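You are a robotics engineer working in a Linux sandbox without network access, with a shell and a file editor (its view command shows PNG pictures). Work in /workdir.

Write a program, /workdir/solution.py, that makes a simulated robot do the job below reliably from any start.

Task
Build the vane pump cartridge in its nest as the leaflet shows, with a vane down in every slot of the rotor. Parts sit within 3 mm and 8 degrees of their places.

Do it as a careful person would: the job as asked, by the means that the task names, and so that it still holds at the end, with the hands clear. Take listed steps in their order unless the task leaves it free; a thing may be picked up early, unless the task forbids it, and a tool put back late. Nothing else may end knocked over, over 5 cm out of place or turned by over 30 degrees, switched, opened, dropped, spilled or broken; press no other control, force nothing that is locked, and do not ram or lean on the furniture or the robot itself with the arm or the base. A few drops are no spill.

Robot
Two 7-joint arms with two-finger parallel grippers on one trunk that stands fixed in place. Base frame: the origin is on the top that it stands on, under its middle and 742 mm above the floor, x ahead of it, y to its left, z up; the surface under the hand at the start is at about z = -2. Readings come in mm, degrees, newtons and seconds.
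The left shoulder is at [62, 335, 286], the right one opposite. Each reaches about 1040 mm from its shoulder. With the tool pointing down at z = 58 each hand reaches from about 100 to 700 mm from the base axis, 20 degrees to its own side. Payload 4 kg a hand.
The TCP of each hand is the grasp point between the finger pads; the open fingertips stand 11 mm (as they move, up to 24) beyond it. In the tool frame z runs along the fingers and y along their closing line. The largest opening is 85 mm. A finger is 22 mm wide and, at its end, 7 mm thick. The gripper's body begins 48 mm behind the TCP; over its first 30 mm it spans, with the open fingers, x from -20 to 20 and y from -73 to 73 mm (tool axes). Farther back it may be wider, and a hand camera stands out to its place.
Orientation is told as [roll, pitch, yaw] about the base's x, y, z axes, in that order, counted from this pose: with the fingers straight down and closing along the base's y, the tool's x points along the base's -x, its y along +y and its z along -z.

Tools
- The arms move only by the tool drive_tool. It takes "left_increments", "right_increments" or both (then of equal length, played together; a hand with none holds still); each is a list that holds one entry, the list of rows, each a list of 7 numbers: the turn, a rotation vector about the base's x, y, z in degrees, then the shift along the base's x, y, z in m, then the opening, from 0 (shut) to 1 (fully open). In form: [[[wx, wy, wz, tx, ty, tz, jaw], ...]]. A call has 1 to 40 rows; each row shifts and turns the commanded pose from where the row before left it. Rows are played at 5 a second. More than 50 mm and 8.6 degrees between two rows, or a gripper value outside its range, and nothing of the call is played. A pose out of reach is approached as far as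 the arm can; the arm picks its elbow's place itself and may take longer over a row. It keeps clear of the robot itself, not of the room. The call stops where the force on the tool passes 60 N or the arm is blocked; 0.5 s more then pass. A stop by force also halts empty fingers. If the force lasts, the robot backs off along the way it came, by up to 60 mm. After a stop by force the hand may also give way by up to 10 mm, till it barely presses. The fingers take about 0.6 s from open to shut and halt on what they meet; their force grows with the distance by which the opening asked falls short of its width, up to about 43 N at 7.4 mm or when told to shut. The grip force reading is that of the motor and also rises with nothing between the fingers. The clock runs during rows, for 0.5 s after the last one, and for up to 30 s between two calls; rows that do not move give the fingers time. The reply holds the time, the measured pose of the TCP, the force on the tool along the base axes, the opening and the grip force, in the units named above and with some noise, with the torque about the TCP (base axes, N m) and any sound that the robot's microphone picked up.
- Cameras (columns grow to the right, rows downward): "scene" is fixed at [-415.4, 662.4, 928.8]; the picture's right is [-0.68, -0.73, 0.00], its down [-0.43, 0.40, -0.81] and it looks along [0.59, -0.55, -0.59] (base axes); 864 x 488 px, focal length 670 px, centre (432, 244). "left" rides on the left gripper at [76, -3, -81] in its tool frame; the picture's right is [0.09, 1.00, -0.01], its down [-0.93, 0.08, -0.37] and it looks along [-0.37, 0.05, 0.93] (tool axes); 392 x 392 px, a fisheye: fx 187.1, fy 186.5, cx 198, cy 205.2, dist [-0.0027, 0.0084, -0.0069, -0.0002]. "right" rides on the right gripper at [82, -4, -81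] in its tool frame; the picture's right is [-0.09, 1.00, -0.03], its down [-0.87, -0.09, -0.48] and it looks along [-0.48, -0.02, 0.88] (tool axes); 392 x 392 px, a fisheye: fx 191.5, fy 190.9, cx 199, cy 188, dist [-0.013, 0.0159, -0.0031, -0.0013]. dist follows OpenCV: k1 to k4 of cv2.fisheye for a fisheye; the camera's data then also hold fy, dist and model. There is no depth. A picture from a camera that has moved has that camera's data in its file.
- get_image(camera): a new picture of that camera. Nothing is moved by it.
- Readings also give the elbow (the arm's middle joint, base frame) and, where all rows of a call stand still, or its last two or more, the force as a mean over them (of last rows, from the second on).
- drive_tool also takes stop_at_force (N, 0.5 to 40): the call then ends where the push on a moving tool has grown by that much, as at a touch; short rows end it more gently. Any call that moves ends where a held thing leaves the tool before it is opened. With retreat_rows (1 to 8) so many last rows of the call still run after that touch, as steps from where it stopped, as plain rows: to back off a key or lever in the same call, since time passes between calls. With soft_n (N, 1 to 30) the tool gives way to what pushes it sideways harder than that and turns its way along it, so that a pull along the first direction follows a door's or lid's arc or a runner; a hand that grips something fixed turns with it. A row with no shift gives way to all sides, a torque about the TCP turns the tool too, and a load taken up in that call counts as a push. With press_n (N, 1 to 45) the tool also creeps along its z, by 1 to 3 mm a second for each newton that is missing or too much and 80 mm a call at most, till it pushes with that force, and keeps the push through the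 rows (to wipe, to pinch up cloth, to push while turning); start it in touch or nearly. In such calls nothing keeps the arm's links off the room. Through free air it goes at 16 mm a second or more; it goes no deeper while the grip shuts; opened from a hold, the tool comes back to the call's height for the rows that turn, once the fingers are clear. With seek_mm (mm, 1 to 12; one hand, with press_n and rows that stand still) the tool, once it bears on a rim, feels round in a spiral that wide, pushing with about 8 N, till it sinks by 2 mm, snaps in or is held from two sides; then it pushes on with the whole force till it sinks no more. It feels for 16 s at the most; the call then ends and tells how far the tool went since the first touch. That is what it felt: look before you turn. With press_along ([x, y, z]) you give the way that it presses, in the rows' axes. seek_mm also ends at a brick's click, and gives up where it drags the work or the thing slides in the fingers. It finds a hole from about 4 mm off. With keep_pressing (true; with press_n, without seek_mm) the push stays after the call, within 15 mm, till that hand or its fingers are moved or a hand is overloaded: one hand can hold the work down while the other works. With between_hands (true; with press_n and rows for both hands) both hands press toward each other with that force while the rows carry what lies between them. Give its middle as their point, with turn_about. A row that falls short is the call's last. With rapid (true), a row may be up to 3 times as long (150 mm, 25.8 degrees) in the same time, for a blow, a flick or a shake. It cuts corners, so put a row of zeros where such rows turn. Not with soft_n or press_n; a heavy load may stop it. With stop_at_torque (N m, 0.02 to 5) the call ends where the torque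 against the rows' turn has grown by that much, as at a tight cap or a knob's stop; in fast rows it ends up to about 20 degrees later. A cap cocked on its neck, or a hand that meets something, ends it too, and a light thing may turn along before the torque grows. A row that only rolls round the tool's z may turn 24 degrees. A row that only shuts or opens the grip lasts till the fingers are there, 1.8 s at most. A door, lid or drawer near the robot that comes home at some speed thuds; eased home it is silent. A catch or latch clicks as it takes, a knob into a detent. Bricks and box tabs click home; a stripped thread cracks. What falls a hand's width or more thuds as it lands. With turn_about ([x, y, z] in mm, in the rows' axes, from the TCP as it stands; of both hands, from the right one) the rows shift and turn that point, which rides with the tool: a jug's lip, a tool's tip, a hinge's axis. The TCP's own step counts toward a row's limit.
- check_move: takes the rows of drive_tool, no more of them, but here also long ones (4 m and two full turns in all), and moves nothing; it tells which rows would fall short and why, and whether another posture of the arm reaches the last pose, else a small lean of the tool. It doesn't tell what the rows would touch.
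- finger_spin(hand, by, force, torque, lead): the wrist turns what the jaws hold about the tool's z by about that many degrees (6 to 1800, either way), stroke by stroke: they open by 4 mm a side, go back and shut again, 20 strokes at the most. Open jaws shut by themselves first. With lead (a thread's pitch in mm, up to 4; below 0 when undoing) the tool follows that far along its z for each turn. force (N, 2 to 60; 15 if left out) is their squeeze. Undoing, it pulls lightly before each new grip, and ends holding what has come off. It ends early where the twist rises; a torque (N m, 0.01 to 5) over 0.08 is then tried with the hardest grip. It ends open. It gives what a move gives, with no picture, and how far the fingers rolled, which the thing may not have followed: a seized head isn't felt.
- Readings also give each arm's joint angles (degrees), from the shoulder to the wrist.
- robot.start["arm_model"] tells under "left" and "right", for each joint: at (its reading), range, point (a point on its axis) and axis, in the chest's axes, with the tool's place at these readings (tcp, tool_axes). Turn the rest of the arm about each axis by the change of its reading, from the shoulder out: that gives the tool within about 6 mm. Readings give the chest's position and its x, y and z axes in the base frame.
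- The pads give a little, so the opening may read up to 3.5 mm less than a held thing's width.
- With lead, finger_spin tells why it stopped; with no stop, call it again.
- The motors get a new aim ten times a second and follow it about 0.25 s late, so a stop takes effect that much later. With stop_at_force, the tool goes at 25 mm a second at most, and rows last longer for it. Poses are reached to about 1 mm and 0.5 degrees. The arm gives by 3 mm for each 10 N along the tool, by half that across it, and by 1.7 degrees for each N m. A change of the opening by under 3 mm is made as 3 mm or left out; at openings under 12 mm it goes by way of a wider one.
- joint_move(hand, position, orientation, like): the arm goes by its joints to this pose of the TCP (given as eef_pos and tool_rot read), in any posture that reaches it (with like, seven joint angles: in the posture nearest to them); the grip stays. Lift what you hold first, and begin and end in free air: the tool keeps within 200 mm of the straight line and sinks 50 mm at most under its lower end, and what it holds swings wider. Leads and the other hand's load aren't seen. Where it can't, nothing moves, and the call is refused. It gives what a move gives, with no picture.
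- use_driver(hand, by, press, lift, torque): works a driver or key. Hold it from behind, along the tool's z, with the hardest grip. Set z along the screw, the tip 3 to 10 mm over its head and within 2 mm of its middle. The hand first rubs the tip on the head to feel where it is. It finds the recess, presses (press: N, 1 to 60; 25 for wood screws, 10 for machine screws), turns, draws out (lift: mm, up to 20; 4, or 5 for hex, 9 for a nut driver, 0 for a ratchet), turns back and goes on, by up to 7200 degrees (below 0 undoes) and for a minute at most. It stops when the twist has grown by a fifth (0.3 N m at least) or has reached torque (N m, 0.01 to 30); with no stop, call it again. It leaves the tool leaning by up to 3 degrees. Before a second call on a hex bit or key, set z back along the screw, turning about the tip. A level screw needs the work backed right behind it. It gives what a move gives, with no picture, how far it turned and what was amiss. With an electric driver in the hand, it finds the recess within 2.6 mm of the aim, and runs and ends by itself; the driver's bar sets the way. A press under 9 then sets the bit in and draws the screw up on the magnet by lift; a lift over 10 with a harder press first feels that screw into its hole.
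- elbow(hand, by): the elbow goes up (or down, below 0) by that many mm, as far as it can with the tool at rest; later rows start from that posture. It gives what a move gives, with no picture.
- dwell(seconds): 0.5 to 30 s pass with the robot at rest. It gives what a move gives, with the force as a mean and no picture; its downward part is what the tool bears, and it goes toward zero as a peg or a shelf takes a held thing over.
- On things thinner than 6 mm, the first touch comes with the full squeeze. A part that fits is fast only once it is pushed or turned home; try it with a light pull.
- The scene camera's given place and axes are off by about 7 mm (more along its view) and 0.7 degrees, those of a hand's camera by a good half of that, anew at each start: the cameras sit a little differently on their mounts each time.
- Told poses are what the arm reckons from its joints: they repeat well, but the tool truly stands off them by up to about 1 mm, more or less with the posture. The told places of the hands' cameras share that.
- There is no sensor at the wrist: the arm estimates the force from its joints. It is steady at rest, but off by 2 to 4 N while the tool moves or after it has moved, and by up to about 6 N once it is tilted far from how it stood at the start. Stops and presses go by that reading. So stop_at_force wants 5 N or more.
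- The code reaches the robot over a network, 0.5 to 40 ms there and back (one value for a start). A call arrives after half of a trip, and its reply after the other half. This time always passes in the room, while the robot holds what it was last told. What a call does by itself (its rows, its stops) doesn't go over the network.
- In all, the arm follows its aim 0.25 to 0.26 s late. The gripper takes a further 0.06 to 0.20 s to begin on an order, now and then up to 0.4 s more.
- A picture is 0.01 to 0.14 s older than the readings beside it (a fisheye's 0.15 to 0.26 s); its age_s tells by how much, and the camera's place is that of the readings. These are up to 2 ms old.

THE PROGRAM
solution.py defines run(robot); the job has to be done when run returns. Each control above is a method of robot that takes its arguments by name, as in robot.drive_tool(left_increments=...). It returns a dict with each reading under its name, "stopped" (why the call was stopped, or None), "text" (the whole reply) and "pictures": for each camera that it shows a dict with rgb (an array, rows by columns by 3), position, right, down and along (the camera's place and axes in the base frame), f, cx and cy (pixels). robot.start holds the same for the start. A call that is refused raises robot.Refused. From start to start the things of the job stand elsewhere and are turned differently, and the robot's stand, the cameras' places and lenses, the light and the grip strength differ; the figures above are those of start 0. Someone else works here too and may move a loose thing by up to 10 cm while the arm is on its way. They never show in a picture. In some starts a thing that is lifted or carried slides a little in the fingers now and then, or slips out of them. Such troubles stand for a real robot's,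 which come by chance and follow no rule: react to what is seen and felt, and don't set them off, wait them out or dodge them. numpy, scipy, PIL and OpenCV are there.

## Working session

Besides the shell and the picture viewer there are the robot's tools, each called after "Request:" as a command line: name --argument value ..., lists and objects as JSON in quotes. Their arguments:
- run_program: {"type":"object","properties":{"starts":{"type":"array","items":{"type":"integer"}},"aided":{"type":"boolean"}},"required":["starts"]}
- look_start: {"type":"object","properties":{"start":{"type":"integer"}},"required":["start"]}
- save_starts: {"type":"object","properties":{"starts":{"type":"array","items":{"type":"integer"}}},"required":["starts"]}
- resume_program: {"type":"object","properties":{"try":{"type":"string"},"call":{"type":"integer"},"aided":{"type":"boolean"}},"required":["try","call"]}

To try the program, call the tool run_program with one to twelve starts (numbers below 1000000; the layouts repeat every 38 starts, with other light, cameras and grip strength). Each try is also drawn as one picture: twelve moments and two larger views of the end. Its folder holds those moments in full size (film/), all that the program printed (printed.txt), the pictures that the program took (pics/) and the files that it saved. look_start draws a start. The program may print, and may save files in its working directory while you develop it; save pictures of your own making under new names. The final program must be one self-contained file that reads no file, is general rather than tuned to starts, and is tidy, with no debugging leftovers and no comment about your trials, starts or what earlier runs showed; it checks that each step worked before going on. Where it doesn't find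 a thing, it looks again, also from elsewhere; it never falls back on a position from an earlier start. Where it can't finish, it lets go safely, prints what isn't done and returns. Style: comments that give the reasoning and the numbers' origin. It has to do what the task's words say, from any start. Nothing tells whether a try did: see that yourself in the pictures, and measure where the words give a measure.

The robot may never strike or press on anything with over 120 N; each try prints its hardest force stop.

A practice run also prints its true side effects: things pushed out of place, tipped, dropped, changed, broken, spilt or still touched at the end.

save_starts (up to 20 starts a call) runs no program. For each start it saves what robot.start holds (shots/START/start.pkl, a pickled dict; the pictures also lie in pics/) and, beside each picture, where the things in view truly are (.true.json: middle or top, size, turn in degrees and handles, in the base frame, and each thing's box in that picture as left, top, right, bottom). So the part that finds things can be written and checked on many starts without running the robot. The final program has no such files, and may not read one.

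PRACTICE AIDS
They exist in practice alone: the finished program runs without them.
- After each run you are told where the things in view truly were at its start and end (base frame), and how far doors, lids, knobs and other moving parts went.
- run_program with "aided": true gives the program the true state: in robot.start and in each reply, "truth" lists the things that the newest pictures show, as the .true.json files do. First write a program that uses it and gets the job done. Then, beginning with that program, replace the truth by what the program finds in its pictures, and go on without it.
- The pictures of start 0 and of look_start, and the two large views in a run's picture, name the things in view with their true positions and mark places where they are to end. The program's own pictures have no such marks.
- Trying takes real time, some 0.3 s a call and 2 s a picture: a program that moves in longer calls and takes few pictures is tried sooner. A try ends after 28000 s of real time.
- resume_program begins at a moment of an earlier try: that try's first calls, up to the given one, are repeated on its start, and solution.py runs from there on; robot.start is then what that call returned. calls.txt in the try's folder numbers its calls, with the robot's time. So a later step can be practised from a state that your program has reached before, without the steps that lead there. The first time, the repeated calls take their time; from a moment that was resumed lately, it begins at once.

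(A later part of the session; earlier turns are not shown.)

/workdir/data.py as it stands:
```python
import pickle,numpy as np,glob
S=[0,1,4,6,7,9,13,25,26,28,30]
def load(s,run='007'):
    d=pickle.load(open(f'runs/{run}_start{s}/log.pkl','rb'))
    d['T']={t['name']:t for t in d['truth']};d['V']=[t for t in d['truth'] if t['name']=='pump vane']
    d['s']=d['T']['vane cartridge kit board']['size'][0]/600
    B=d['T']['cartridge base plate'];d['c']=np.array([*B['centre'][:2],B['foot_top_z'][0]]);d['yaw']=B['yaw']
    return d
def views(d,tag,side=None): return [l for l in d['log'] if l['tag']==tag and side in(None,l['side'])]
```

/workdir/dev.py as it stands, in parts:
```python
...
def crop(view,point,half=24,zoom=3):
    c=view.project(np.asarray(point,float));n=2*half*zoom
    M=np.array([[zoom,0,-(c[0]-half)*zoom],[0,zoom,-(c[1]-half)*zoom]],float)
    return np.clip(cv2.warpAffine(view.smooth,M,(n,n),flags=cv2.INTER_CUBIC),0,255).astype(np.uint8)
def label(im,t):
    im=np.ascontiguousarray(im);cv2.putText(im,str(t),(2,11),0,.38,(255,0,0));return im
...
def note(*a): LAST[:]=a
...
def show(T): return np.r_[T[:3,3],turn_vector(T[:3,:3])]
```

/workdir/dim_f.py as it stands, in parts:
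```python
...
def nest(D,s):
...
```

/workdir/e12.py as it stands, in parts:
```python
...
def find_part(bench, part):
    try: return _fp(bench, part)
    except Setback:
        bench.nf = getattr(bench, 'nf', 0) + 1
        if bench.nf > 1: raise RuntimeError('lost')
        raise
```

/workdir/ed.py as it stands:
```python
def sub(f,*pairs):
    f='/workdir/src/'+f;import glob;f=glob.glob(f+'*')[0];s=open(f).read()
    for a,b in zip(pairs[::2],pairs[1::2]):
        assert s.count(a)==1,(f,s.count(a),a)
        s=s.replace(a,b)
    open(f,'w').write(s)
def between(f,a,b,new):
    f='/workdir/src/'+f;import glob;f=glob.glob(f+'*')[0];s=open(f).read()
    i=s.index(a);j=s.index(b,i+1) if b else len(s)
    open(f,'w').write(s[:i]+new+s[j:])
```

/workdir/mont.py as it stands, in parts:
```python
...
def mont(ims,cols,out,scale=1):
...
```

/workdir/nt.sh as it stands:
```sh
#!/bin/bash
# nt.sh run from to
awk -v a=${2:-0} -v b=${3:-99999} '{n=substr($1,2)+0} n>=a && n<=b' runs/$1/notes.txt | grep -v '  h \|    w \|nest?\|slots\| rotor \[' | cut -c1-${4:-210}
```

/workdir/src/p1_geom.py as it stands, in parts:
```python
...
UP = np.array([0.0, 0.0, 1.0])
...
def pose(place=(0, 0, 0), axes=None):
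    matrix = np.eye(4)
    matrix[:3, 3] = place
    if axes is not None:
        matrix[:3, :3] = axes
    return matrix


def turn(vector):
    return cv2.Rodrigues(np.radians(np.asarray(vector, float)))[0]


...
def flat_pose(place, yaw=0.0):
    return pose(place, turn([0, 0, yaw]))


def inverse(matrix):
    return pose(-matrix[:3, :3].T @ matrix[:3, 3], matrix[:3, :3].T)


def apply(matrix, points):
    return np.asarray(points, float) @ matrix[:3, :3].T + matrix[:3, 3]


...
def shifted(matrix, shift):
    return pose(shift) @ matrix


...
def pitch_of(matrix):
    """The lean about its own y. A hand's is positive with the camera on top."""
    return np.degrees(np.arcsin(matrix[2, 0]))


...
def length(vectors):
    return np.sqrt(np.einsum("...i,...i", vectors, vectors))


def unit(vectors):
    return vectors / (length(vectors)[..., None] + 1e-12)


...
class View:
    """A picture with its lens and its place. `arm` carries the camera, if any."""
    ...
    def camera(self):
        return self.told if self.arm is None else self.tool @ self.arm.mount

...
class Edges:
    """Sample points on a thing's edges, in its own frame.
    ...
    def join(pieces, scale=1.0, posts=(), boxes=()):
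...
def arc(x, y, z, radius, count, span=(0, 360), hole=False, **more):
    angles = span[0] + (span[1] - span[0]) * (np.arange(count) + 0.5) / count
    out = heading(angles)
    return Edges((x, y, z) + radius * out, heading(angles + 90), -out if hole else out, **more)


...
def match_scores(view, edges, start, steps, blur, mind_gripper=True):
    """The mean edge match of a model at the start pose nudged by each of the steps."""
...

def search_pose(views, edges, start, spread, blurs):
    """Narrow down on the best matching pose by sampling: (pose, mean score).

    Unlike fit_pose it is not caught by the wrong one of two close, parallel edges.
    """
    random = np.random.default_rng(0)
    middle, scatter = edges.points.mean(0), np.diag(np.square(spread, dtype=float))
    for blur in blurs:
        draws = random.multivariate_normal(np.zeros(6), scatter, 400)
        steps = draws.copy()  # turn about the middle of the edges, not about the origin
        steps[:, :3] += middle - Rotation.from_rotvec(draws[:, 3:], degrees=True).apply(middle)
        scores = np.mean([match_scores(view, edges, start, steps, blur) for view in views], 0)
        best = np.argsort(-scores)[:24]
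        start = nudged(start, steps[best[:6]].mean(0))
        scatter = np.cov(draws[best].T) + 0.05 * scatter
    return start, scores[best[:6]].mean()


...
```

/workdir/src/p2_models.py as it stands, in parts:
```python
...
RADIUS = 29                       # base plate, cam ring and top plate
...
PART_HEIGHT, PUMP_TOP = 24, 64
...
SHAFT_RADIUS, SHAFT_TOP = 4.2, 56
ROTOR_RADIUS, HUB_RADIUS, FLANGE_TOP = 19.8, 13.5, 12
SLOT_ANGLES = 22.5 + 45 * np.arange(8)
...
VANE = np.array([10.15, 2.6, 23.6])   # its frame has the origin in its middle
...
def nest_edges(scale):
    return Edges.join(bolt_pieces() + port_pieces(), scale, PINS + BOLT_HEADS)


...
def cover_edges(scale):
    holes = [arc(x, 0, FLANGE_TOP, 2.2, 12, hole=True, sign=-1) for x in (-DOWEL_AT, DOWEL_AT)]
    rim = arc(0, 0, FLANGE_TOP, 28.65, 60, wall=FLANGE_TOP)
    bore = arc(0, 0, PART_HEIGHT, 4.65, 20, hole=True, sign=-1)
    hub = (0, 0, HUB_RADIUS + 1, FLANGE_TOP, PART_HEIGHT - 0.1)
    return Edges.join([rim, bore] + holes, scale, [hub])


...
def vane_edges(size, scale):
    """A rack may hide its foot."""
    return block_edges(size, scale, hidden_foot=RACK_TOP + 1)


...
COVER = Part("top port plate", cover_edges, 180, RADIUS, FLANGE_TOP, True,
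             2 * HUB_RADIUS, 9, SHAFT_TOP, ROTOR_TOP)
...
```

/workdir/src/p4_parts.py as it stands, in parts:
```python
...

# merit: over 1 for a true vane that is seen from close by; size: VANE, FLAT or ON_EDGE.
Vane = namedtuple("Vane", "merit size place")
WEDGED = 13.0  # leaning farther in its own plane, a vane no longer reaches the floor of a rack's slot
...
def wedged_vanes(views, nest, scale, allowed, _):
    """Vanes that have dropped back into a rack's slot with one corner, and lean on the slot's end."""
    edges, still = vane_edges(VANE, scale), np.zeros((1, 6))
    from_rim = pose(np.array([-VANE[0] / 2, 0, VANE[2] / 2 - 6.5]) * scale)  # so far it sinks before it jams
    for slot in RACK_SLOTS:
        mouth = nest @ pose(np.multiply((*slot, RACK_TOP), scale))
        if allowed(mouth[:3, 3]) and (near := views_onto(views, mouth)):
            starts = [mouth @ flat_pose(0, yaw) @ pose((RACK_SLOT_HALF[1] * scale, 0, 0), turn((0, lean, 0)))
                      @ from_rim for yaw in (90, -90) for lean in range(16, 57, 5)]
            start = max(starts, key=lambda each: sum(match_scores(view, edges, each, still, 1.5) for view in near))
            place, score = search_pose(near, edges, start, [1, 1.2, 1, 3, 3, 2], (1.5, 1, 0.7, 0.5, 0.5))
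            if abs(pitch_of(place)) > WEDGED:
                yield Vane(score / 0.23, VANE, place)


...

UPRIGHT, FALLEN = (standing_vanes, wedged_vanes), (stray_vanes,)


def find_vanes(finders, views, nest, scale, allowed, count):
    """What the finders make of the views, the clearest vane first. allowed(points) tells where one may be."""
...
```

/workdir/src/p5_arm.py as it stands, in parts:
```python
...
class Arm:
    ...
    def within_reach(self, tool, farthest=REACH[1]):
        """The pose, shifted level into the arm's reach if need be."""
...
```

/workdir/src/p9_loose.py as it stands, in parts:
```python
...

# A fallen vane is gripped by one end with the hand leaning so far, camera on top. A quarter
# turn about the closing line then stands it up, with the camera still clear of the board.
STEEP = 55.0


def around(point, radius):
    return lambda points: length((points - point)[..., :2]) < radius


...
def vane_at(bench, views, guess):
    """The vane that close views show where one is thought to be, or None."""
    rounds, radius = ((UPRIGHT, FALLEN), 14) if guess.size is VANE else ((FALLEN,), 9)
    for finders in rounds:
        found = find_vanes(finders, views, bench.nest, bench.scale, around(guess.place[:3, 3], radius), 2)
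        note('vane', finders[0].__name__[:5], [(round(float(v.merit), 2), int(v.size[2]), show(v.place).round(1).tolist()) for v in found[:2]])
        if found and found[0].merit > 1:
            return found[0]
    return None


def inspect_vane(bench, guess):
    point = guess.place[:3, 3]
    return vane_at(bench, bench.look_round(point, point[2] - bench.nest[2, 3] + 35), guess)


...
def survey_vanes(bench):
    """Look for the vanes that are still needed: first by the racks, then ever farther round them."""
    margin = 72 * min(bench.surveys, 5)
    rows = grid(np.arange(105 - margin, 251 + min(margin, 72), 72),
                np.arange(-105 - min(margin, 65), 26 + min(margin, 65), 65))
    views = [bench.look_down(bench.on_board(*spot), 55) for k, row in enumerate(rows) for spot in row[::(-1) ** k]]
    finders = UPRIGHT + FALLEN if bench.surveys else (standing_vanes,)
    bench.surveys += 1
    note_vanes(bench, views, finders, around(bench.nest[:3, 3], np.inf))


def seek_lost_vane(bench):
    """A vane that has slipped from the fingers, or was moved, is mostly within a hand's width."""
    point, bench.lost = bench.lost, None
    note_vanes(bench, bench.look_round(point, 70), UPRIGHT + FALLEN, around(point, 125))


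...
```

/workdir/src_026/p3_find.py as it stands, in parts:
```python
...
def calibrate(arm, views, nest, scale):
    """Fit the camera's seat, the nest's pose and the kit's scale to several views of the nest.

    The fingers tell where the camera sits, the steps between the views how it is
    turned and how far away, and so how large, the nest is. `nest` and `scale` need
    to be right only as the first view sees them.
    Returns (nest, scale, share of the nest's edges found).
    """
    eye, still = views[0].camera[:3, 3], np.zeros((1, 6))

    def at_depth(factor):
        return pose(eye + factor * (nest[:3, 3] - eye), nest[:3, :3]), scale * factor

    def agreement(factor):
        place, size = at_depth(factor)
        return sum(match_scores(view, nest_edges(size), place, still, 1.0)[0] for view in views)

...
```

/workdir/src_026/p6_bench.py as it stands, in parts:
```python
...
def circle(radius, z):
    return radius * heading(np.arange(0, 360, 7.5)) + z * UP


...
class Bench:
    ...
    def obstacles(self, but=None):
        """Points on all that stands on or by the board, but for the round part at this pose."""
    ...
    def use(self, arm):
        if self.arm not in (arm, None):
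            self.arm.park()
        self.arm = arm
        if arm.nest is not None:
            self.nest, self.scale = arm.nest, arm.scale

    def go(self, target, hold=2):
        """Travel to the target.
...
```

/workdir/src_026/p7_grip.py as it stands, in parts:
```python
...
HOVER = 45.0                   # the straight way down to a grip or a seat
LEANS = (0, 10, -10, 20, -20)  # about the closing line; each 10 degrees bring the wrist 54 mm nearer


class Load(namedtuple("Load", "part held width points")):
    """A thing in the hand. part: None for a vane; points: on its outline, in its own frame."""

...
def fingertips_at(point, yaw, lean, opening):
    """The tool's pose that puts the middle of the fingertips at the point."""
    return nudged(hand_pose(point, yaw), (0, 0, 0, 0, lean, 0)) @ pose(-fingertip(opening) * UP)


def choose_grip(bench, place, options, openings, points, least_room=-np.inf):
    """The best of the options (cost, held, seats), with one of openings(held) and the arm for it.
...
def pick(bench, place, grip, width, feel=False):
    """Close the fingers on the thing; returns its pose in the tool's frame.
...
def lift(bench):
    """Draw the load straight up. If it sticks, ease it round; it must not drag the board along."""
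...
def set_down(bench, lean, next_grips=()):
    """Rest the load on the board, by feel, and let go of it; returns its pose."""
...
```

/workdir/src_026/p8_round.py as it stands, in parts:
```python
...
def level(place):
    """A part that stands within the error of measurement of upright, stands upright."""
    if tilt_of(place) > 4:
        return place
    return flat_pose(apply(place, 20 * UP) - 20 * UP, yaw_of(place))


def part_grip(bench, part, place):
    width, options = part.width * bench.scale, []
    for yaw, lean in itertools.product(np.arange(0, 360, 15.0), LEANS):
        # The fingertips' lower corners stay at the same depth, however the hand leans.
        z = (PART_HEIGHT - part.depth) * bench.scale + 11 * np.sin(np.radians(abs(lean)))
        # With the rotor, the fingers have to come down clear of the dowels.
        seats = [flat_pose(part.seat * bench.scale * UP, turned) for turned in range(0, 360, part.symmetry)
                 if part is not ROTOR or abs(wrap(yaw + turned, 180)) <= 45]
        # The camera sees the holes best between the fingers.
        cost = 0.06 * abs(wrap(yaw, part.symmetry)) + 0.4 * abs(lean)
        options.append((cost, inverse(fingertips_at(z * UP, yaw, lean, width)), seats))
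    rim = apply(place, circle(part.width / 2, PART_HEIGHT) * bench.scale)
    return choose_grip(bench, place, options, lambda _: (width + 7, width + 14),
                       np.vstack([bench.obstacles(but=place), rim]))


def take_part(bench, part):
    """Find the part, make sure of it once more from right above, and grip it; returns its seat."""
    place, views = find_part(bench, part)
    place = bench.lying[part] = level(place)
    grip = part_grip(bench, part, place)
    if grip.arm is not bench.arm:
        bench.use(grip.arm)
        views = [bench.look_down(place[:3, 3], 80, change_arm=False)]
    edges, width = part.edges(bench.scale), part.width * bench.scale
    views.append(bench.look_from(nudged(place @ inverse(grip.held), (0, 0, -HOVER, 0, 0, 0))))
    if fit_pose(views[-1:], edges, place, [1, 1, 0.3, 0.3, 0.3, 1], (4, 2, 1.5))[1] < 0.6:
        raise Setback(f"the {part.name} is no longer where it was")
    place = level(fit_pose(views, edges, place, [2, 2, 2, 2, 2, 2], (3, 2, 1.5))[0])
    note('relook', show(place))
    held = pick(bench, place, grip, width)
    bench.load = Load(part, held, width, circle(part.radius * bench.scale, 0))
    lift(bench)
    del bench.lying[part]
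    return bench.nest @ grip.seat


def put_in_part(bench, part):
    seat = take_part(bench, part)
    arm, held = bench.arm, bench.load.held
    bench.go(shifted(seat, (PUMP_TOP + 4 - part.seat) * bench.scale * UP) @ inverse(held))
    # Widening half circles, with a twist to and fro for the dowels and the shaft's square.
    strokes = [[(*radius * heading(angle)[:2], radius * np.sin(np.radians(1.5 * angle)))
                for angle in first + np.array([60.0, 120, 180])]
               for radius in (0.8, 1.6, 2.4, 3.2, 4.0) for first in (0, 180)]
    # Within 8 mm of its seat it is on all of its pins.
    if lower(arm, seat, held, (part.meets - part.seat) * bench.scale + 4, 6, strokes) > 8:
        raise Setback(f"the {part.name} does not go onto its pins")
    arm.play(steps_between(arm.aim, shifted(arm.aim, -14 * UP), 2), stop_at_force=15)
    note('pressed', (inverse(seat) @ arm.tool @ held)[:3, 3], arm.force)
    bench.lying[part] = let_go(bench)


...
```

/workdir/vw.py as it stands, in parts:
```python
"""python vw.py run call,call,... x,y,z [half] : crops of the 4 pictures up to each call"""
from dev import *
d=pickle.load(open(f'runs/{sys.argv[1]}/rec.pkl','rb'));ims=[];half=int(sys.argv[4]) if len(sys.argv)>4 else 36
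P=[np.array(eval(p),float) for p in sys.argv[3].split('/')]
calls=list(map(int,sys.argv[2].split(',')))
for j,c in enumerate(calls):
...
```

```bash
cd /workdir && cat > tr.py <<'E'
"""python tr.py run name [from to] : changes of the true pose"""
import sys,pickle,numpy as np
d=pickle.load(open(f'runs/{sys.argv[1]}/rec.pkl','rb'));seen=[]
a,b=(int(sys.argv[3]),int(sys.argv[4])) if len(sys.argv)>3 else (0,99999)
for i,(n,k,r) in enumerate(d['log']):
    for t in r.get('truth',[]):
        if sys.argv[2] in t['name']:
            x=np.r_[t['centre'],t.get('tilt',0)/2]
            if all(np.abs(x-s).max()>2 for s in seen):
                seen.append(x)
                if a<=i+1<=b: print(i+1,t['centre'],t['yaw'],t.get('tilt'),t.get('foot_top_z'))
E
python tr.py 028_start275 'pump vane' 150 470; echo; python tr.py 029_start304 leaflet; python tr.py 029_start304 'top port';python tr.py 029_start304 'cam ring'; python tr.py 029_start304 'rotor'; python vw.py 028_start275 401 284,-88,12 40
```

```text
173 [292.0, -218.0, 28.0] -173.0 0 [17.0, 39.0]
174 [267.0, 50.0, 79.0] 165.0 0 [67.0, 90.0]
176 [356.0, 19.0, 64.0] 165.0 0 [52.0, 75.0]
177 [356.0, 19.0, 56.0] 165.0 0 [45.0, 67.0]
179 [356.0, 19.0, 52.0] 165.0 0 [40.0, 63.0]
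181 [356.0, 20.0, 48.0] 165.0 0 [37.0, 59.0]
183 [356.0, 20.0, 44.0] 165.0 0 [32.0, 55.0]
184 [356.0, 20.0, 29.0] 165.0 0 [18.0, 40.0]
197 [358.0, -124.0, 28.0] -173.0 2 [17.0, 40.0]
198 [387.0, -115.0, 4.0] -19.0 90 [2.0, 5.0]
219 [282.0, -132.0, 28.0] -173.0 1 [16.0, 39.0]
220 [257.0, -136.0, 4.0] -93.0 90 [2.0, 5.0]
241 [368.0, -209.0, 28.0] -173.0 0 [17.0, 39.0]
242 [368.0, -34.0, 78.0] -61.0 0 [67.0, 90.0]
244 [348.0, 12.0, 64.0] -61.0 0 [52.0, 75.0]
245 [348.0, 11.0, 55.0] -61.0 0 [44.0, 67.0]
247 [348.0, 11.0, 52.0] -61.0 0 [41.0, 63.0]
249 [348.0, 11.0, 48.0] -61.0 0 [36.0, 59.0]
250 [348.0, 11.0, 29.0] -60.0 0 [18.0, 40.0]
263 [286.0, -89.0, 15.0] -130.0 87 [10.0, 21.0]
293 [354.0, -81.0, 28.0] -173.0 2 [17.0, 40.0]
294 [282.0, -3.0, 78.0] -151.0 1 [67.0, 89.0]
296 [354.0, 31.0, 63.0] -150.0 1 [52.0, 75.0]
297 [354.0, 31.0, 56.0] -150.0 1 [44.0, 67.0]
299 [354.0, 31.0, 51.0] -150.0 1 [40.0, 63.0]
301 [354.0, 31.0, 47.0] -150.0 1 [36.0, 59.0]
303 [354.0, 31.0, 44.0] -150.0 0 [32.0, 55.0]
304 [354.0, 31.0, 29.0] -150.0 0 [18.0, 40.0]
317 [287.0, -175.0, 28.0] -173.0 2 [16.0, 39.0]
318 [286.0, -160.0, 11.0] -172.0 90 [10.0, 12.0]
347 [363.0, -166.0, 28.0] -173.0 1 [17.0, 39.0]
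348 [318.0, -38.0, 78.0] -106.0 0 [67.0, 90.0]
350 [345.0, 37.0, 64.0] -105.0 0 [52.0, 75.0]
351 [345.0, 36.0, 56.0] -105.0 0 [45.0, 68.0]
353 [345.0, 36.0, 51.0] -105.0 0 [40.0, 62.0]
355 [344.0, 36.0, 48.0] -105.0 0 [37.0, 59.0]
356 [345.0, 36.0, 29.0] -105.0 0 [18.0, 40.0]
411 [285.0, -88.0, 29.0] 104.0 90 [24.0, 34.0]
412 [288.0, -88.0, 76.0] 172.0 83 [70.0, 82.0]
413 [296.0, -85.0, 73.0] -173.0 68 [64.0, 82.0]
414 [303.0, -84.0, 73.0] -169.0 53 [63.0, 84.0]
415 [412.0, 69.0, 77.0] -155.0 53 [66.0, 88.0]
416 [418.0, 71.0, 78.0] -153.0 39 [67.0, 90.0]
417 [421.0, 73.0, 80.0] -153.0 33 [68.0, 92.0]
419 [329.0, 16.0, 65.0] -153.0 33 [53.0, 77.0]
420 [329.0, 16.0, 57.0] -152.0 33 [45.0, 69.0]
422 [329.0, 16.0, 53.0] -152.0 33 [41.0, 65.0]
424 [329.0, 16.0, 50.0] -152.0 33 [37.0, 62.0]
451 [308.0, 135.0, 45.0] -121.0 33 [33.0, 57.0]
452 [308.0, 135.0, 24.0] -121.0 33 [12.0, 36.0]
454 [308.0, 135.0, 21.0] -121.0 33 [8.0, 33.0]
455 [308.0, 135.0, 18.0] -121.0 33 [6.0, 30.0]
457 [308.0, 135.0, 14.0] -121.0 33 [2.0, 26.0]
460 [312.0, 141.0, 7.0] -2.0 90 [2.0, 12.0]

1 [557.0, 123.0, 130.0] -89.0 0 [-2.0, 263.0]
100 [566.0, 125.0, 130.0] -87.0 0 [-2.0, 263.0]
140 [575.0, 127.0, 130.0] -86.0 0 [-2.0, 263.0]
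143 [579.0, 128.0, 130.0] -85.0 0 [-2.0, 263.0]
1 [282.0, 101.0, 22.0] -90.0 0 [10.0, 34.0]
220 [283.0, 101.0, 37.0] -90.0 0 [24.0, 49.0]
221 [317.0, -1.0, 89.0] -88.0 0 [77.0, 101.0]
222 [317.0, -1.0, 81.0] -88.0 0 [69.0, 93.0]
224 [318.0, -1.0, 77.0] -88.0 0 [65.0, 89.0]
225 [318.0, -1.0, 74.0] -88.0 0 [62.0, 87.0]
229 [317.0, 0.0, 70.0] -89.0 0 [58.0, 83.0]
231 [317.0, -1.0, 67.0] -88.0 0 [55.0, 80.0]
232 [317.0, -1.0, 63.0] -88.0 0 [50.0, 75.0]
1 [393.0, 34.0, 22.0] -80.0 0 [10.0, 34.0]
76 [393.0, 35.0, 36.0] -80.0 0 [24.0, 48.0]
77 [399.0, 10.0, 22.0] -108.0 0 [10.0, 34.0]
99 [400.0, 10.0, 36.0] -108.0 0 [24.0, 48.0]
100 [449.0, -34.0, 10.0] -146.0 0 [-2.0, 22.0]
122 [448.0, -34.0, 24.0] -146.0 0 [12.0, 36.0]
123 [443.0, -14.0, 16.0] -111.0 168 [-4.0, 36.0]
145 [444.0, -14.0, 30.0] -111.0 168 [11.0, 50.0]
146 [449.0, 9.0, 10.0] -48.0 180 [-2.0, 22.0]
185 [451.0, 11.0, 24.0] -47.0 180 [12.0, 36.0]
186 [317.0, -1.0, 91.0] 88.0 180 [78.0, 103.0]
187 [318.0, -1.0, 77.0] 89.0 180 [64.0, 89.0]
189 [318.0, -1.0, 73.0] 89.0 180 [60.0, 85.0]
190 [317.0, -1.0, 70.0] 89.0 180 [58.0, 83.0]
192 [317.0, -1.0, 66.0] 89.0 180 [54.0, 79.0]
194 [317.0, -1.0, 63.0] 89.0 180 [50.0, 75.0]
196 [318.0, -1.0, 59.0] 89.0 180 [46.0, 71.0]
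198 [317.0, -1.0, 55.0] 89.0 180 [42.0, 67.0]
200 [318.0, -1.0, 51.0] 89.0 180 [38.0, 63.0]
202 [318.0, -1.0, 47.0] 89.0 180 [35.0, 59.0]
203 [317.0, -1.0, 44.0] 89.0 180 [32.0, 57.0]
204 [318.0, -1.0, 38.0] 89.0 180 [26.0, 51.0]
1 [237.0, 218.0, 22.0] -176.0 0 [10.0, 34.0]
38 [237.0, 218.0, 36.0] -176.0 0 [24.0, 48.0]
39 [318.0, -1.0, 91.0] -91.0 0 [79.0, 103.0]
40 [317.0, -1.0, 83.0] -91.0 0 [70.0, 95.0]
42 [318.0, -1.0, 79.0] -91.0 0 [67.0, 91.0]
44 [318.0, -1.0, 75.0] -91.0 0 [63.0, 87.0]
45 [318.0, -1.0, 72.0] -91.0 0 [60.0, 84.0]
47 [317.0, -1.0, 69.0] -91.0 0 [57.0, 81.0]
48 [318.0, -1.0, 66.0] -91.0 0 [54.0, 78.0]
50 [318.0, -1.0, 63.0] -91.0 0 [51.0, 75.0]
51 [318.0, -1.0, 60.0] -91.0 0 [48.0, 73.0]
53 [318.0, -1.0, 57.0] -91.0 0 [45.0, 69.0]
54 [317.0, -1.0, 54.0] -91.0 0 [42.0, 67.0]
56 [317.0, -1.0, 51.0] -91.0 0 [39.0, 63.0]
57 [317.0, -1.0, 48.0] -91.0 0 [36.0, 60.0]
59 [317.0, -1.0, 45.0] -91.0 0 [32.0, 57.0]
60 [318.0, -1.0, 38.0] -91.0 0 [26.0, 50.0]
```

View /workdir/v/vw.png

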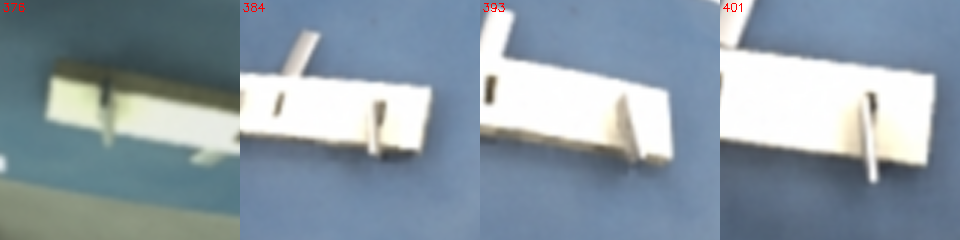

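```bash
cd /workdir && python - <<'E'
import json,glob,collections,pickle,numpy as np
C=collections.Counter()
for f in glob.glob('shots/*/pics/*scene.true.json'):
    d=json.load(open(f));d=d if isinstance(d,list) else d.get('things',d)
    for t in d:
        if t['name'] in('cam ring','slotted rotor','top port plate','pump vane'): C[t['name'],t.get('tilt')]+=1
print(sorted(C.items(),key=str))
R=sum((pickle.load(open(f'/tmp/p4{x}.pkl','rb'))[0] for x in 'ab'),[])
D=collections.defaultdict(list)
for r in R:
    on=r['size']<3 and 92<r['at'][0]<263 and min(abs(r['at'][1]),abs(r['at'][1]+80))<13
    r['m']=r['merit']*min(r['own']/.35,1)*(0.3/0.18 if on else 1);D[r['run'],r['call']].append(r)
for k,L in D.items():
    a=max([r for r in L if r['finder']=='stand'],key=lambda r:r['m'],default=None);b=max([r for r in L if r['finder']=='stray'],key=lambda r:r['m'],default=None)
    if a and b and min(a['m'],b['m'])>0.8 and a['m']<1.9: print(k,'stand %.2f err %.1f | stray %d %.2f err %.1f'%(a['m'],a['err'],b['size'],b['m'],b['err']))
E
```

```text
[(('cam ring', 0), 35), (('cam ring', 15), 1), (('cam ring', 16), 1), (('cam ring', 24), 1), (('pump vane', 0), 242), (('pump vane', 11), 1), (('pump vane', 13), 1), (('pump vane', 15), 1), (('pump vane', 20), 1), (('pump vane', 4), 6), (('pump vane', 5), 1), (('pump vane', 6), 5), (('pump vane', 7), 5), (('slotted rotor', 0), 38), (('top port plate', 0), 34), (('top port plate', 15), 1), (('top port plate', 16), 1), (('top port plate', 20), 1), (('top port plate', 22), 1)]
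('013/47', 152) stand 1.61 err 0.5 | stray 23 0.81 err 0.6
('013/47', 177) stand 1.86 err 0.5 | stray 23 1.00 err 0.4
('013/64', 166) stand 1.46 err 0.7 | stray 2 0.81 err 13.4
('023/118', 329) stand 1.13 err 13.1 | stray 2 2.74 err 0.6
('024/116', 405) stand 1.28 err 10.9 | stray 2 2.74 err 0.6
('024/116', 508) stand 1.06 err 12.5 | stray 2 2.71 err 0.8
('024/116', 536) stand 0.88 err 12.6 | stray 2 2.62 err 0.6
('024/116', 635) stand 1.12 err 10.9 | stray 2 2.57 err 0.8
('024/116', 675) stand 0.86 err 8.9 | stray 2 2.67 err 0.4
('024/116', 703) stand 0.93 err 12.6 | stray 2 2.70 err 0.9
('024/116', 790) stand 1.15 err 8.6 | stray 2 2.71 err 0.6
('024/116', 1118) stand 0.86 err 10.0 | stray 2 2.73 err 1.1
('024/116', 1168) stand 0.88 err 13.4 | stray 2 2.69 err 1.0
('024/116', 1208) stand 0.96 err 10.8 | stray 2 2.72 err 0.9
('024/116', 1218) stand 1.25 err 10.5 | stray 2 2.73 err 0.7
('024/116', 1258) stand 0.86 err 10.4 | stray 2 2.77 err 0.9
('024/116', 1268) stand 1.08 err 9.8 | stray 2 2.75 err 1.0
('024/116', 1287) stand 0.91 err 10.1 | stray 2 2.73 err 0.6
('024/116', 1353) stand 1.15 err 9.2 | stray 2 2.73 err 1.0
('024/116', 1363) stand 0.85 err 9.8 | stray 2 2.73 err 0.6
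('024/116', 1382) stand 0.81 err 11.2 | stray 2 2.70 err 0.8
('024/130', 247) stand 1.53 err 1.6 | stray 2 2.28 err 0.4
('024/130', 395) stand 1.24 err 10.5 | stray 2 2.76 err 0.6
('024/130', 655) stand 1.29 err 11.1 | stray 2 2.76 err 0.9
('024/130', 683) stand 1.01 err 10.4 | stray 2 2.73 err 0.4
('024/130', 806) stand 0.91 err 11.1 | stray 2 2.75 err 0.8
('024/130', 1208) stand 1.08 err 7.9 | stray 10 2.56 err 0.3
('024/131', 390) stand 1.03 err 11.2 | stray 2 2.42 err 0.3
('024/131', 418) stand 1.17 err 12.6 | stray 2 2.66 err 0.3
('024/131', 587) stand 1.01 err 11.9 | stray 2 2.69 err 0.8
('024/133', 558) stand 0.81 err 10.4 | stray 2 2.69 err 1.0
('024/133', 685) stand 0.98 err 3.9 | stray 10 2.50 err 0.5
('024/139', 337) stand 1.07 err 13.3 | stray 2 2.79 err 0.7
('024/139', 404) stand 0.92 err 13.7 | stray 2 2.75 err 1.0
('024/139', 500) stand 0.86 err 13.9 | stray 2 2.80 err 0.6
('026/195', 355) stand 0.81 err 14.2 | stray 2 2.79 err 0.3
('026/205', 522) stand 0.92 err 14.3 | stray 2 2.51 err 0.9
('026/208', 357) stand 0.91 err 15.8 | stray 2 2.68 err 1.9
('026/220', 385) stand 1.77 err 1.4 | stray 2 1.98 err 1.8
('026/220', 794) stand 1.20 err 9.0 | stray 2 1.82 err 3.3
```

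```bash
cd /workdir && python - <<'E'
from ed import *
sub('p4','''UPRIGHT, FALLEN = (standing_vanes, wedged_vanes), (stray_vanes,)
''','''FINDERS = (standing_vanes, wedged_vanes, stray_vanes)
''',"for lean in range(16, 57, 5)]","for lean in range(16, 47, 5)]","if abs(pitch_of(place)) > WEDGED:","if WEDGED < abs(pitch_of(place)) < 50:")
between('p9','    rounds, radius =','def inspect_vane','''    found = find_vanes(FINDERS, views, bench.nest, bench.scale, around(guess.place[:3, 3], 12), 2)
    note('vane', [(round(float(v.merit), 2), int(v.size[2]), show(v.place).round(1).tolist()) for v in found[:2]])
    return found[0] if found and found[0].merit > 1 else None


''')
sub('p9',"finders = UPRIGHT + FALLEN if","finders = FINDERS if","70), UPRIGHT + FALLEN,","70), FINDERS,")
sub('p8','''    bench.go(shifted(seat, (PUMP_TOP + 4 - part.seat) * bench.scale * UP) @ inverse(held))
''','''    above = shifted(seat, (PUMP_TOP + 4 - part.seat) * bench.scale * UP) @ inverse(held)
    # A part that fell onto the pins' tops could tumble and roll away, so it is turned beside the nest.
    bench.go(arm.within_reach(shifted(above, 90 * unit((arm.aim - above)[:3, 3] * (1, 1, 0)))), hold=0)
    bench.go(above)
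''')
E
cat > t.py <<'E'
from dev import *
d=pickle.load(open('runs/029_start306/rec.pkl','rb'));P=np.array([152,284,28.]);L=[]
for i,(n,k,r) in enumerate(d['log']):
    if n=='get_image' and i>60:
        v=View(r['pictures'][k['camera']]);L.append((length(v.camera[:3,3]-P),i,v))
mont([label(crop(v,P,50,3),'%d %d'%(i,dd)) for dd,i,v in sorted(L,key=first_of)[:4]],4,'v/a.png')
E
python t.py
```

```text
(no output)
```

View /workdir/v/a.png

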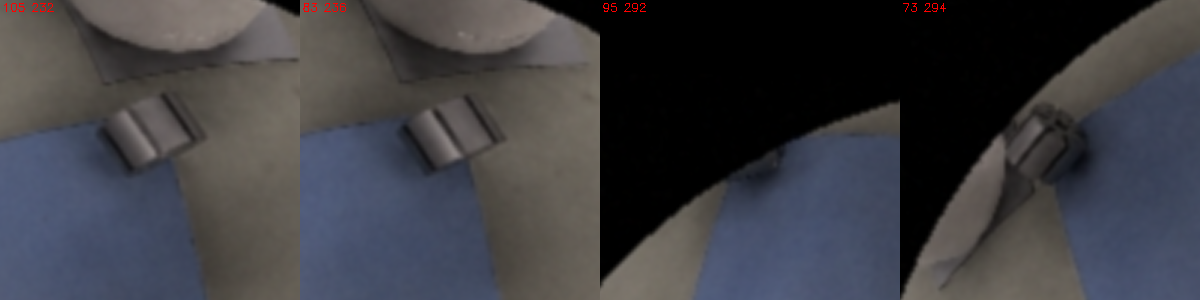

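```bash
cd /workdir && python - <<'E'
from ed import *
sub('p2',"ROTOR_RADIUS, HUB_RADIUS, FLANGE_TOP = 19.8, 13.5, 12","ROTOR_RADIUS = 19.8\nFLANGE_TOP, HUB_RADIUS, HUB_BORE = 12, 13.5, 4.65","arc(0, 0, PART_HEIGHT, 4.65, 20","arc(0, 0, PART_HEIGHT, HUB_BORE, 20")
sub('p1','''def search_pose(''','''def total_match(views, edges, place, blur):
    return sum(match_scores(view, edges, place, np.zeros((1, 6)), blur)[0] for view in views)


def search_pose(''')
sub('p3',"    eye, still = views[0].camera[:3, 3], np.zeros((1, 6))","    eye = views[0].camera[:3, 3]",
"return sum(match_scores(view, nest_edges(size), place, still, 1.0)[0] for view in views)","return total_match(views, nest_edges(size), place, 1.0)")
sub('p4',"edges, still = vane_edges(VANE, scale), np.zeros((1, 6))","edges = vane_edges(VANE, scale)",
"sum(match_scores(view, edges, each, still, 1.5) for view in near))","total_match(near, edges, each, 1.5))",
'''# merit: over 1''','''def hub_is_down(views, place, scale):
    """Upside down, the top plate shows its bore level with its rim."""
    low, high = (total_match(views, Edges.join([arc(0, 0, z, HUB_BORE, 20)], scale), place, 0.7)
                 for z in (FLANGE_TOP, PART_HEIGHT))
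    return low > high


# merit: over 1''')
sub('p9','''# A fallen vane is gripped by one end with the hand leaning so far, camera on top. A quarter
# turn about the closing line then stands it up, with the camera still clear of the board.
STEEP = 55.0


''','')
sub('p7','''bring the wrist 54 mm nearer
''','''bring the wrist 54 mm nearer
# A fallen thing is gripped with the hand leaning so far, camera on top. After a quarter turn
# about the closing line, the camera is then still clear of the board.
STEEP = 55.0
''')
sub('p8','''def take_part(bench, part):''','''def turn_cover_over(bench, place):
    """Move the upturned top plate to where there is room, stand it on its rim, and lay it on its face."""
    def all_round(tool):
        return [inverse(flat_pose(0, yaw) @ tool) for yaw in range(0, 360, 30)]

    half, width = FLANGE_TOP / 2, 2 * RADIUS * bench.scale
    middle = place @ pose(half * bench.scale * UP)
    points = np.vstack([circle(RADIUS, half), circle(HUB_RADIUS, half - PART_HEIGHT)]) * bench.scale
    # So placed, the pads cover the flange and clear the board before and after either quarter turn.
    steep = fingertips_at((1.5, 0, -6.5), 0, STEEP, width)
    quarter = inverse(steep) @ pose(axes=turn((0, -90, 0))) @ steep
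    grips = [held for lean in LEANS for held in all_round(fingertips_at(-9 * UP, 0, lean, width))]
    bench.lying.pop(COVER, None)
    for turning in (False, True, True):
        options = [(0.4 * abs(pitch_of(inverse(held))), held, [inverse(bench.nest) @ middle]) for held in grips]
        grip = choose_grip(bench, middle, options, lambda _: (width + 7, width + 18), bench.obstacles())
        bench.use(grip.arm)
        bench.load = Load(COVER, pick(bench, middle, grip._replace(opening=width + 18) if turning else grip, width), width, points)
        lift(bench)
        if turning:
            grips, lean = [quarter @ grip.held], STEEP - 90
        else:
            grips, lean = all_round(steep), pitch_of(inverse(grip.held))
        middle = set_down(bench, lean, grips)


def take_part(bench, part):''','''    place, views = find_part(bench, part)
''','''    place, views = find_part(bench, part)
    if part is COVER and hub_is_down(views, place, bench.scale):
        turn_cover_over(bench, level(place))
        place, views = find_part(bench, part)
''')
E
cat rs.py; cat rp.py; ./nt.sh 029_start308 100 175
```

```text
"""python rs.py 017_start130 218 [extra.py ...] : build a solution.py that goes on from that call of that try"""
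import sys,glob,pickle,base64,numpy as np
from rp import *
f='runs/'+sys.argv[1];N=int(sys.argv[2])
import os
cache=f'{f}/state{N}.pkl'
if not os.path.exists(cache):
    g={};exec(compile(open(f+'/solution.py').read(),'sol','exec'),g)
    R=g['_REC']=Replay(f);off=g.get('_OFFSET',0);R.all=R.all[:N-off]
    B=[];init=g['Bench'].__init__
    def ini(s,r): B.append(s);init(s,r)
    g['Bench'].__init__=ini
    cur=[0]
    for i,st in enumerate(list(g['STEPS'])):
        def put(b,w,i=i,p=st[1]): cur[0]=i;return p(b,w)
        g['STEPS'][i]=(st[0],put)+st[2:]
    try: g['_run'](R)
    except Diverged as e: print(repr(e))
    b=B[0]
    S=dict(step=cur[0]+11-len(g['STEPS']),arm=b.arm.side,nest=b.nest,scale=b.scale,lying={p.name:v for p,v in b.lying.items()},vanes=[(v.merit,v.size[2],v.place) for v in b.vanes],
       empty=b.empty,surveys=b.surveys,lost=b.lost,load=b.load and (b.load.part and b.load.part.name,)+tuple(b.load[1:]),
       arms={a.side:dict(told_mount=a.told_mount,mount=a.mount,nest=a.nest,scale=a.scale,aim=a.aim,jaw=a.jaw) for a in b.arms})
    pickle.dump(S,open(cache,'wb'))
S=pickle.load(open(cache,'rb'))
print('step',S['step'],'arm',S['arm'],'lost',S['lost'],'load',bool(S['load']),[(int(v[1]),v[2][:3,3].round().tolist()) for v in S['vanes']])
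code=''.join(open(p).read() for p in sorted(glob.glob('src/p*.py')))+f'''
import pickle as _p, base64 as _b
_OFFSET={N}
_S=_p.loads(_b.b64decode({base64.b64encode(pickle.dumps(S))!r}))
STEPS=STEPS[_S['step']:]
_ai=Arm.__init__
def _ai2(a,robot,side):
    robot.start['pictures']=dict(robot.start.get('pictures') or {{}})
    robot.start['pictures'].setdefault(side,dict(right=[1.,0,0],down=[0,1.,0],along=[0,0,1.],position=[0,0,0]));_ai(a,robot,side)
Arm.__init__=_ai2
def get_ready(bench):
    P={{p.name:p for p in PARTS}}
    bench.arms=[a for a in bench.arms if a.side in _S['arms']]
    for a in bench.arms:
        a.__dict__.update(_S['arms'][a.side])
        if a.side==_S['arm']: bench.arm=a
    for k in 'nest scale empty surveys lost'.split(): setattr(bench,k,_S[k])
    bench.lying={{P[n]:v for n,v in _S['lying'].items()}}
    bench.vanes=[Vane(m,next(s for s in (VANE,FLAT,ON_EDGE) if s[2]==z),p) for m,z,p in _S['vanes']]
    if _S['load']: bench.load=Load(P.get(_S['load'][0]),*_S['load'][1:])
    return True
'''+''.join(open(p).read() for p in sys.argv[3:])+open('rec.py').read()
open('solution.py','w').write(code)
import runpy;runpy.run_path('solution.py')
"""replay helpers: run a solution file against a recorded try"""
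import pickle,numpy as np,glob,sys
class Diverged(BaseException): pass
class Replay:
    class Refused(Exception): pass
    def __init__(s,folder,strict=False):
        d=pickle.load(open(folder+'/rec.pkl','rb'));s.start=d['start'];s.all=d['log'];s.log=[];s.strict=strict
    def __getattr__(s,name):
        def call(**kw):
            if len(s.log)>=len(s.all): raise Diverged('end')
            n,k,r=s.all[len(s.log)]
            if n!=name: raise Diverged(f'call {len(s.log)} {n} vs {name}')
            s.log.append((n,k,r))
            if 'refused' in r: raise s.Refused(r['refused'])
            return r
        return call
def pics(folder):
    d=pickle.load(open(folder+'/rec.pkl','rb'))
    return [(i+1,k['camera'],r['pictures'][k['camera']]) for i,(n,k,r) in enumerate(d['log']) if n=='get_image']
[101] pressed [-0.21 -0.28  0.69] [-2.3 -0.9  0.5]
[107] seated? cam ring [ 0.8   0.53  0.32  0.97 -1.25 -0.01] 0.97
[111] spot [[(0.37, [411, 138])]]
[111] measured top port plate [412.48 138.97  10.25  -0.66   0.83 155.37] 0.96
[111] grip right room 5.17 open 41.44 lean 0.0 [ 0.    0.   38.98]
[113] relook [412.28 139.24  10.81   0.     0.   155.24]
[116] picked 28.4 27.44 [0.16 0.08 0.59] [-2.1  0.5  2. ]
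[119] SETBACK TEST DROP
[124] seated? top port plate [-0.79 -0.9  -4.02 -1.81  2.68  0.02] 0.32
[128] spot [[(0.37, [409, 135])]]
[128] measured top port plate [409.95 136.25  10.27   0.26  -0.16 155.83] 0.98
[128] grip right room 5.17 open 41.44 lean 0.0 [ 0.    0.   38.98]
[130] relook [410.1  136.22  10.44   0.     0.   155.92]
[133] picked 28.4 27.44 [-0.4   0.09  0.12] [-0.6  0.6  1.5]
[136] SETBACK TEST DROP
[141] seated? top port plate [-0.21 -1.13 -5.5  -4.07  2.14  0.21] 0.43
[145] spot [[(0.22, [376, 58])]]
[145] measured top port plate [317.53 -12.79  38.55  -1.56   0.97  90.14] 0.8
[147] spot [[]]
[149] spot [[(0.23, [376, 58])]]
[153] spot [[(0.18, [376, 55])]]
[153] measured top port plate [ 375.72   57.41   22.24   -1.87    0.91 -165.08] 0.81
[153] grip right room 5.17 open 41.44 lean 0.0 [ 0.    0.   38.98]
[155] relook [ 376.08   57.39   22.41   -0.     -0.   -165.16]
[158] picked 0.0 27.44 [ 0.37 -0.12  0.69] [-2.2 -1.  -0.2]
[160] SETBACK the fingers did not close on it
[164] seated? top port plate [ 1.15 -1.41  0.11 -5.16 -2.51 -0.81] 0.3
[168] spot [[(0.17, [376, 57])]]
[168] measured top port plate [375.45  57.46  22.37  -0.68   1.31  15.02] 0.82
[168] grip right room 5.17 open 41.44 lean 0.0 [ 0.    0.   38.98]
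[170] relook [375.93  57.75  22.31   0.     0.    15.04]
[173] picked 0.0 27.44 [ 0.33 -0.17  0.19] [-1.3 -0.4  1.8]
[175] SETBACK the fingers did not close on it
```

```bash
cd /workdir && python - <<'E'
from ed import *
sub('p8','''lambda _: (width + 7, width + 18), bench.obstacles())''','''lambda _: (width + 7, width + 14),
                           np.vstack([bench.obstacles(), apply(middle, points)]))''',"grip._replace(opening=width + 18) if turning else grip","grip",
'''        middle = set_down(bench, lean, grips)
''','''        middle = set_down(bench, lean, grips)
    bench.lying[COVER] = middle
''')
E
python rs.py 029_start308 136
```

```text
Setback: TEST DROP.
Setback: TEST DROP.
Diverged('end')
step 10 arm right lost None load True []
```

Request:
resume_program --try "029_start308" --call 136 --aided true

```text
start 308: the program ran to its end; ended at 658 s after 338 calls; force stops 0; side effects: none; picture: runs/030_start308/film.png
truly, at the start (base frame, mm): slotted rotor middle [363.0, 224.0, 21.0], turned -75.0 degrees; cam ring middle [407.0, 59.0, 21.0], turned -113.0 degrees; pump vane middle [236.0, -125.0, 21.0], turned 1.0 degrees; pump vane middle [237.0, -171.0, 21.0], turned -179.0 degrees; pump vane middle [237.0, -216.0, 21.0], turned -179.0 degrees; pump vane middle [214.0, -258.0, 21.0], turned 178.0 degrees; top port plate middle [411.0, 139.0, 21.0], turned -25.0 degrees; vane cartridge leaflet middle [585.0, 134.0, 130.0], turned -89.0 degrees; cartridge base plate middle [316.0, -12.0, 38.0], turned -89.0 degrees; blue works t-shirt middle [693.0, -232.0, 36.0], its own corners (two of the hem, then the upper outer ends) [[638.0, -353.0, -1.0], [670.0, -277.0, -1.0], [760.0, -251.0, -2.0], [565.0, -301.0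, -2.0]], the middle of its top edge [714.0, -113.0, -1.0], 14% lying open; vane cartridge kit board middle [271.0, -13.0, 8.0], turned -89.0 degrees
truly, at the end (base frame, mm): 
Setback: the fingers did not close on it.
Setback: the top port plate is nowhere to be seen.
Setback: the top port plate is nowhere to be seen.
Setback: the top port plate is nowhere to be seen.
Setback: the top port plate is nowhere to be seen.
Setback: the top port plate is nowhere to be seen.
Setback: the top port plate is nowhere to be seen.
Setback: the top port plate is nowhere to be seen.
Setback: the top port plate is nowhere to be seen.
Setback: the top port plate is nowhere to be seen.
Setback: the top port plate is nowhere to be seen.
Setback: the top port plate is nowhere to be seen.
Not done: the top port plate.
```

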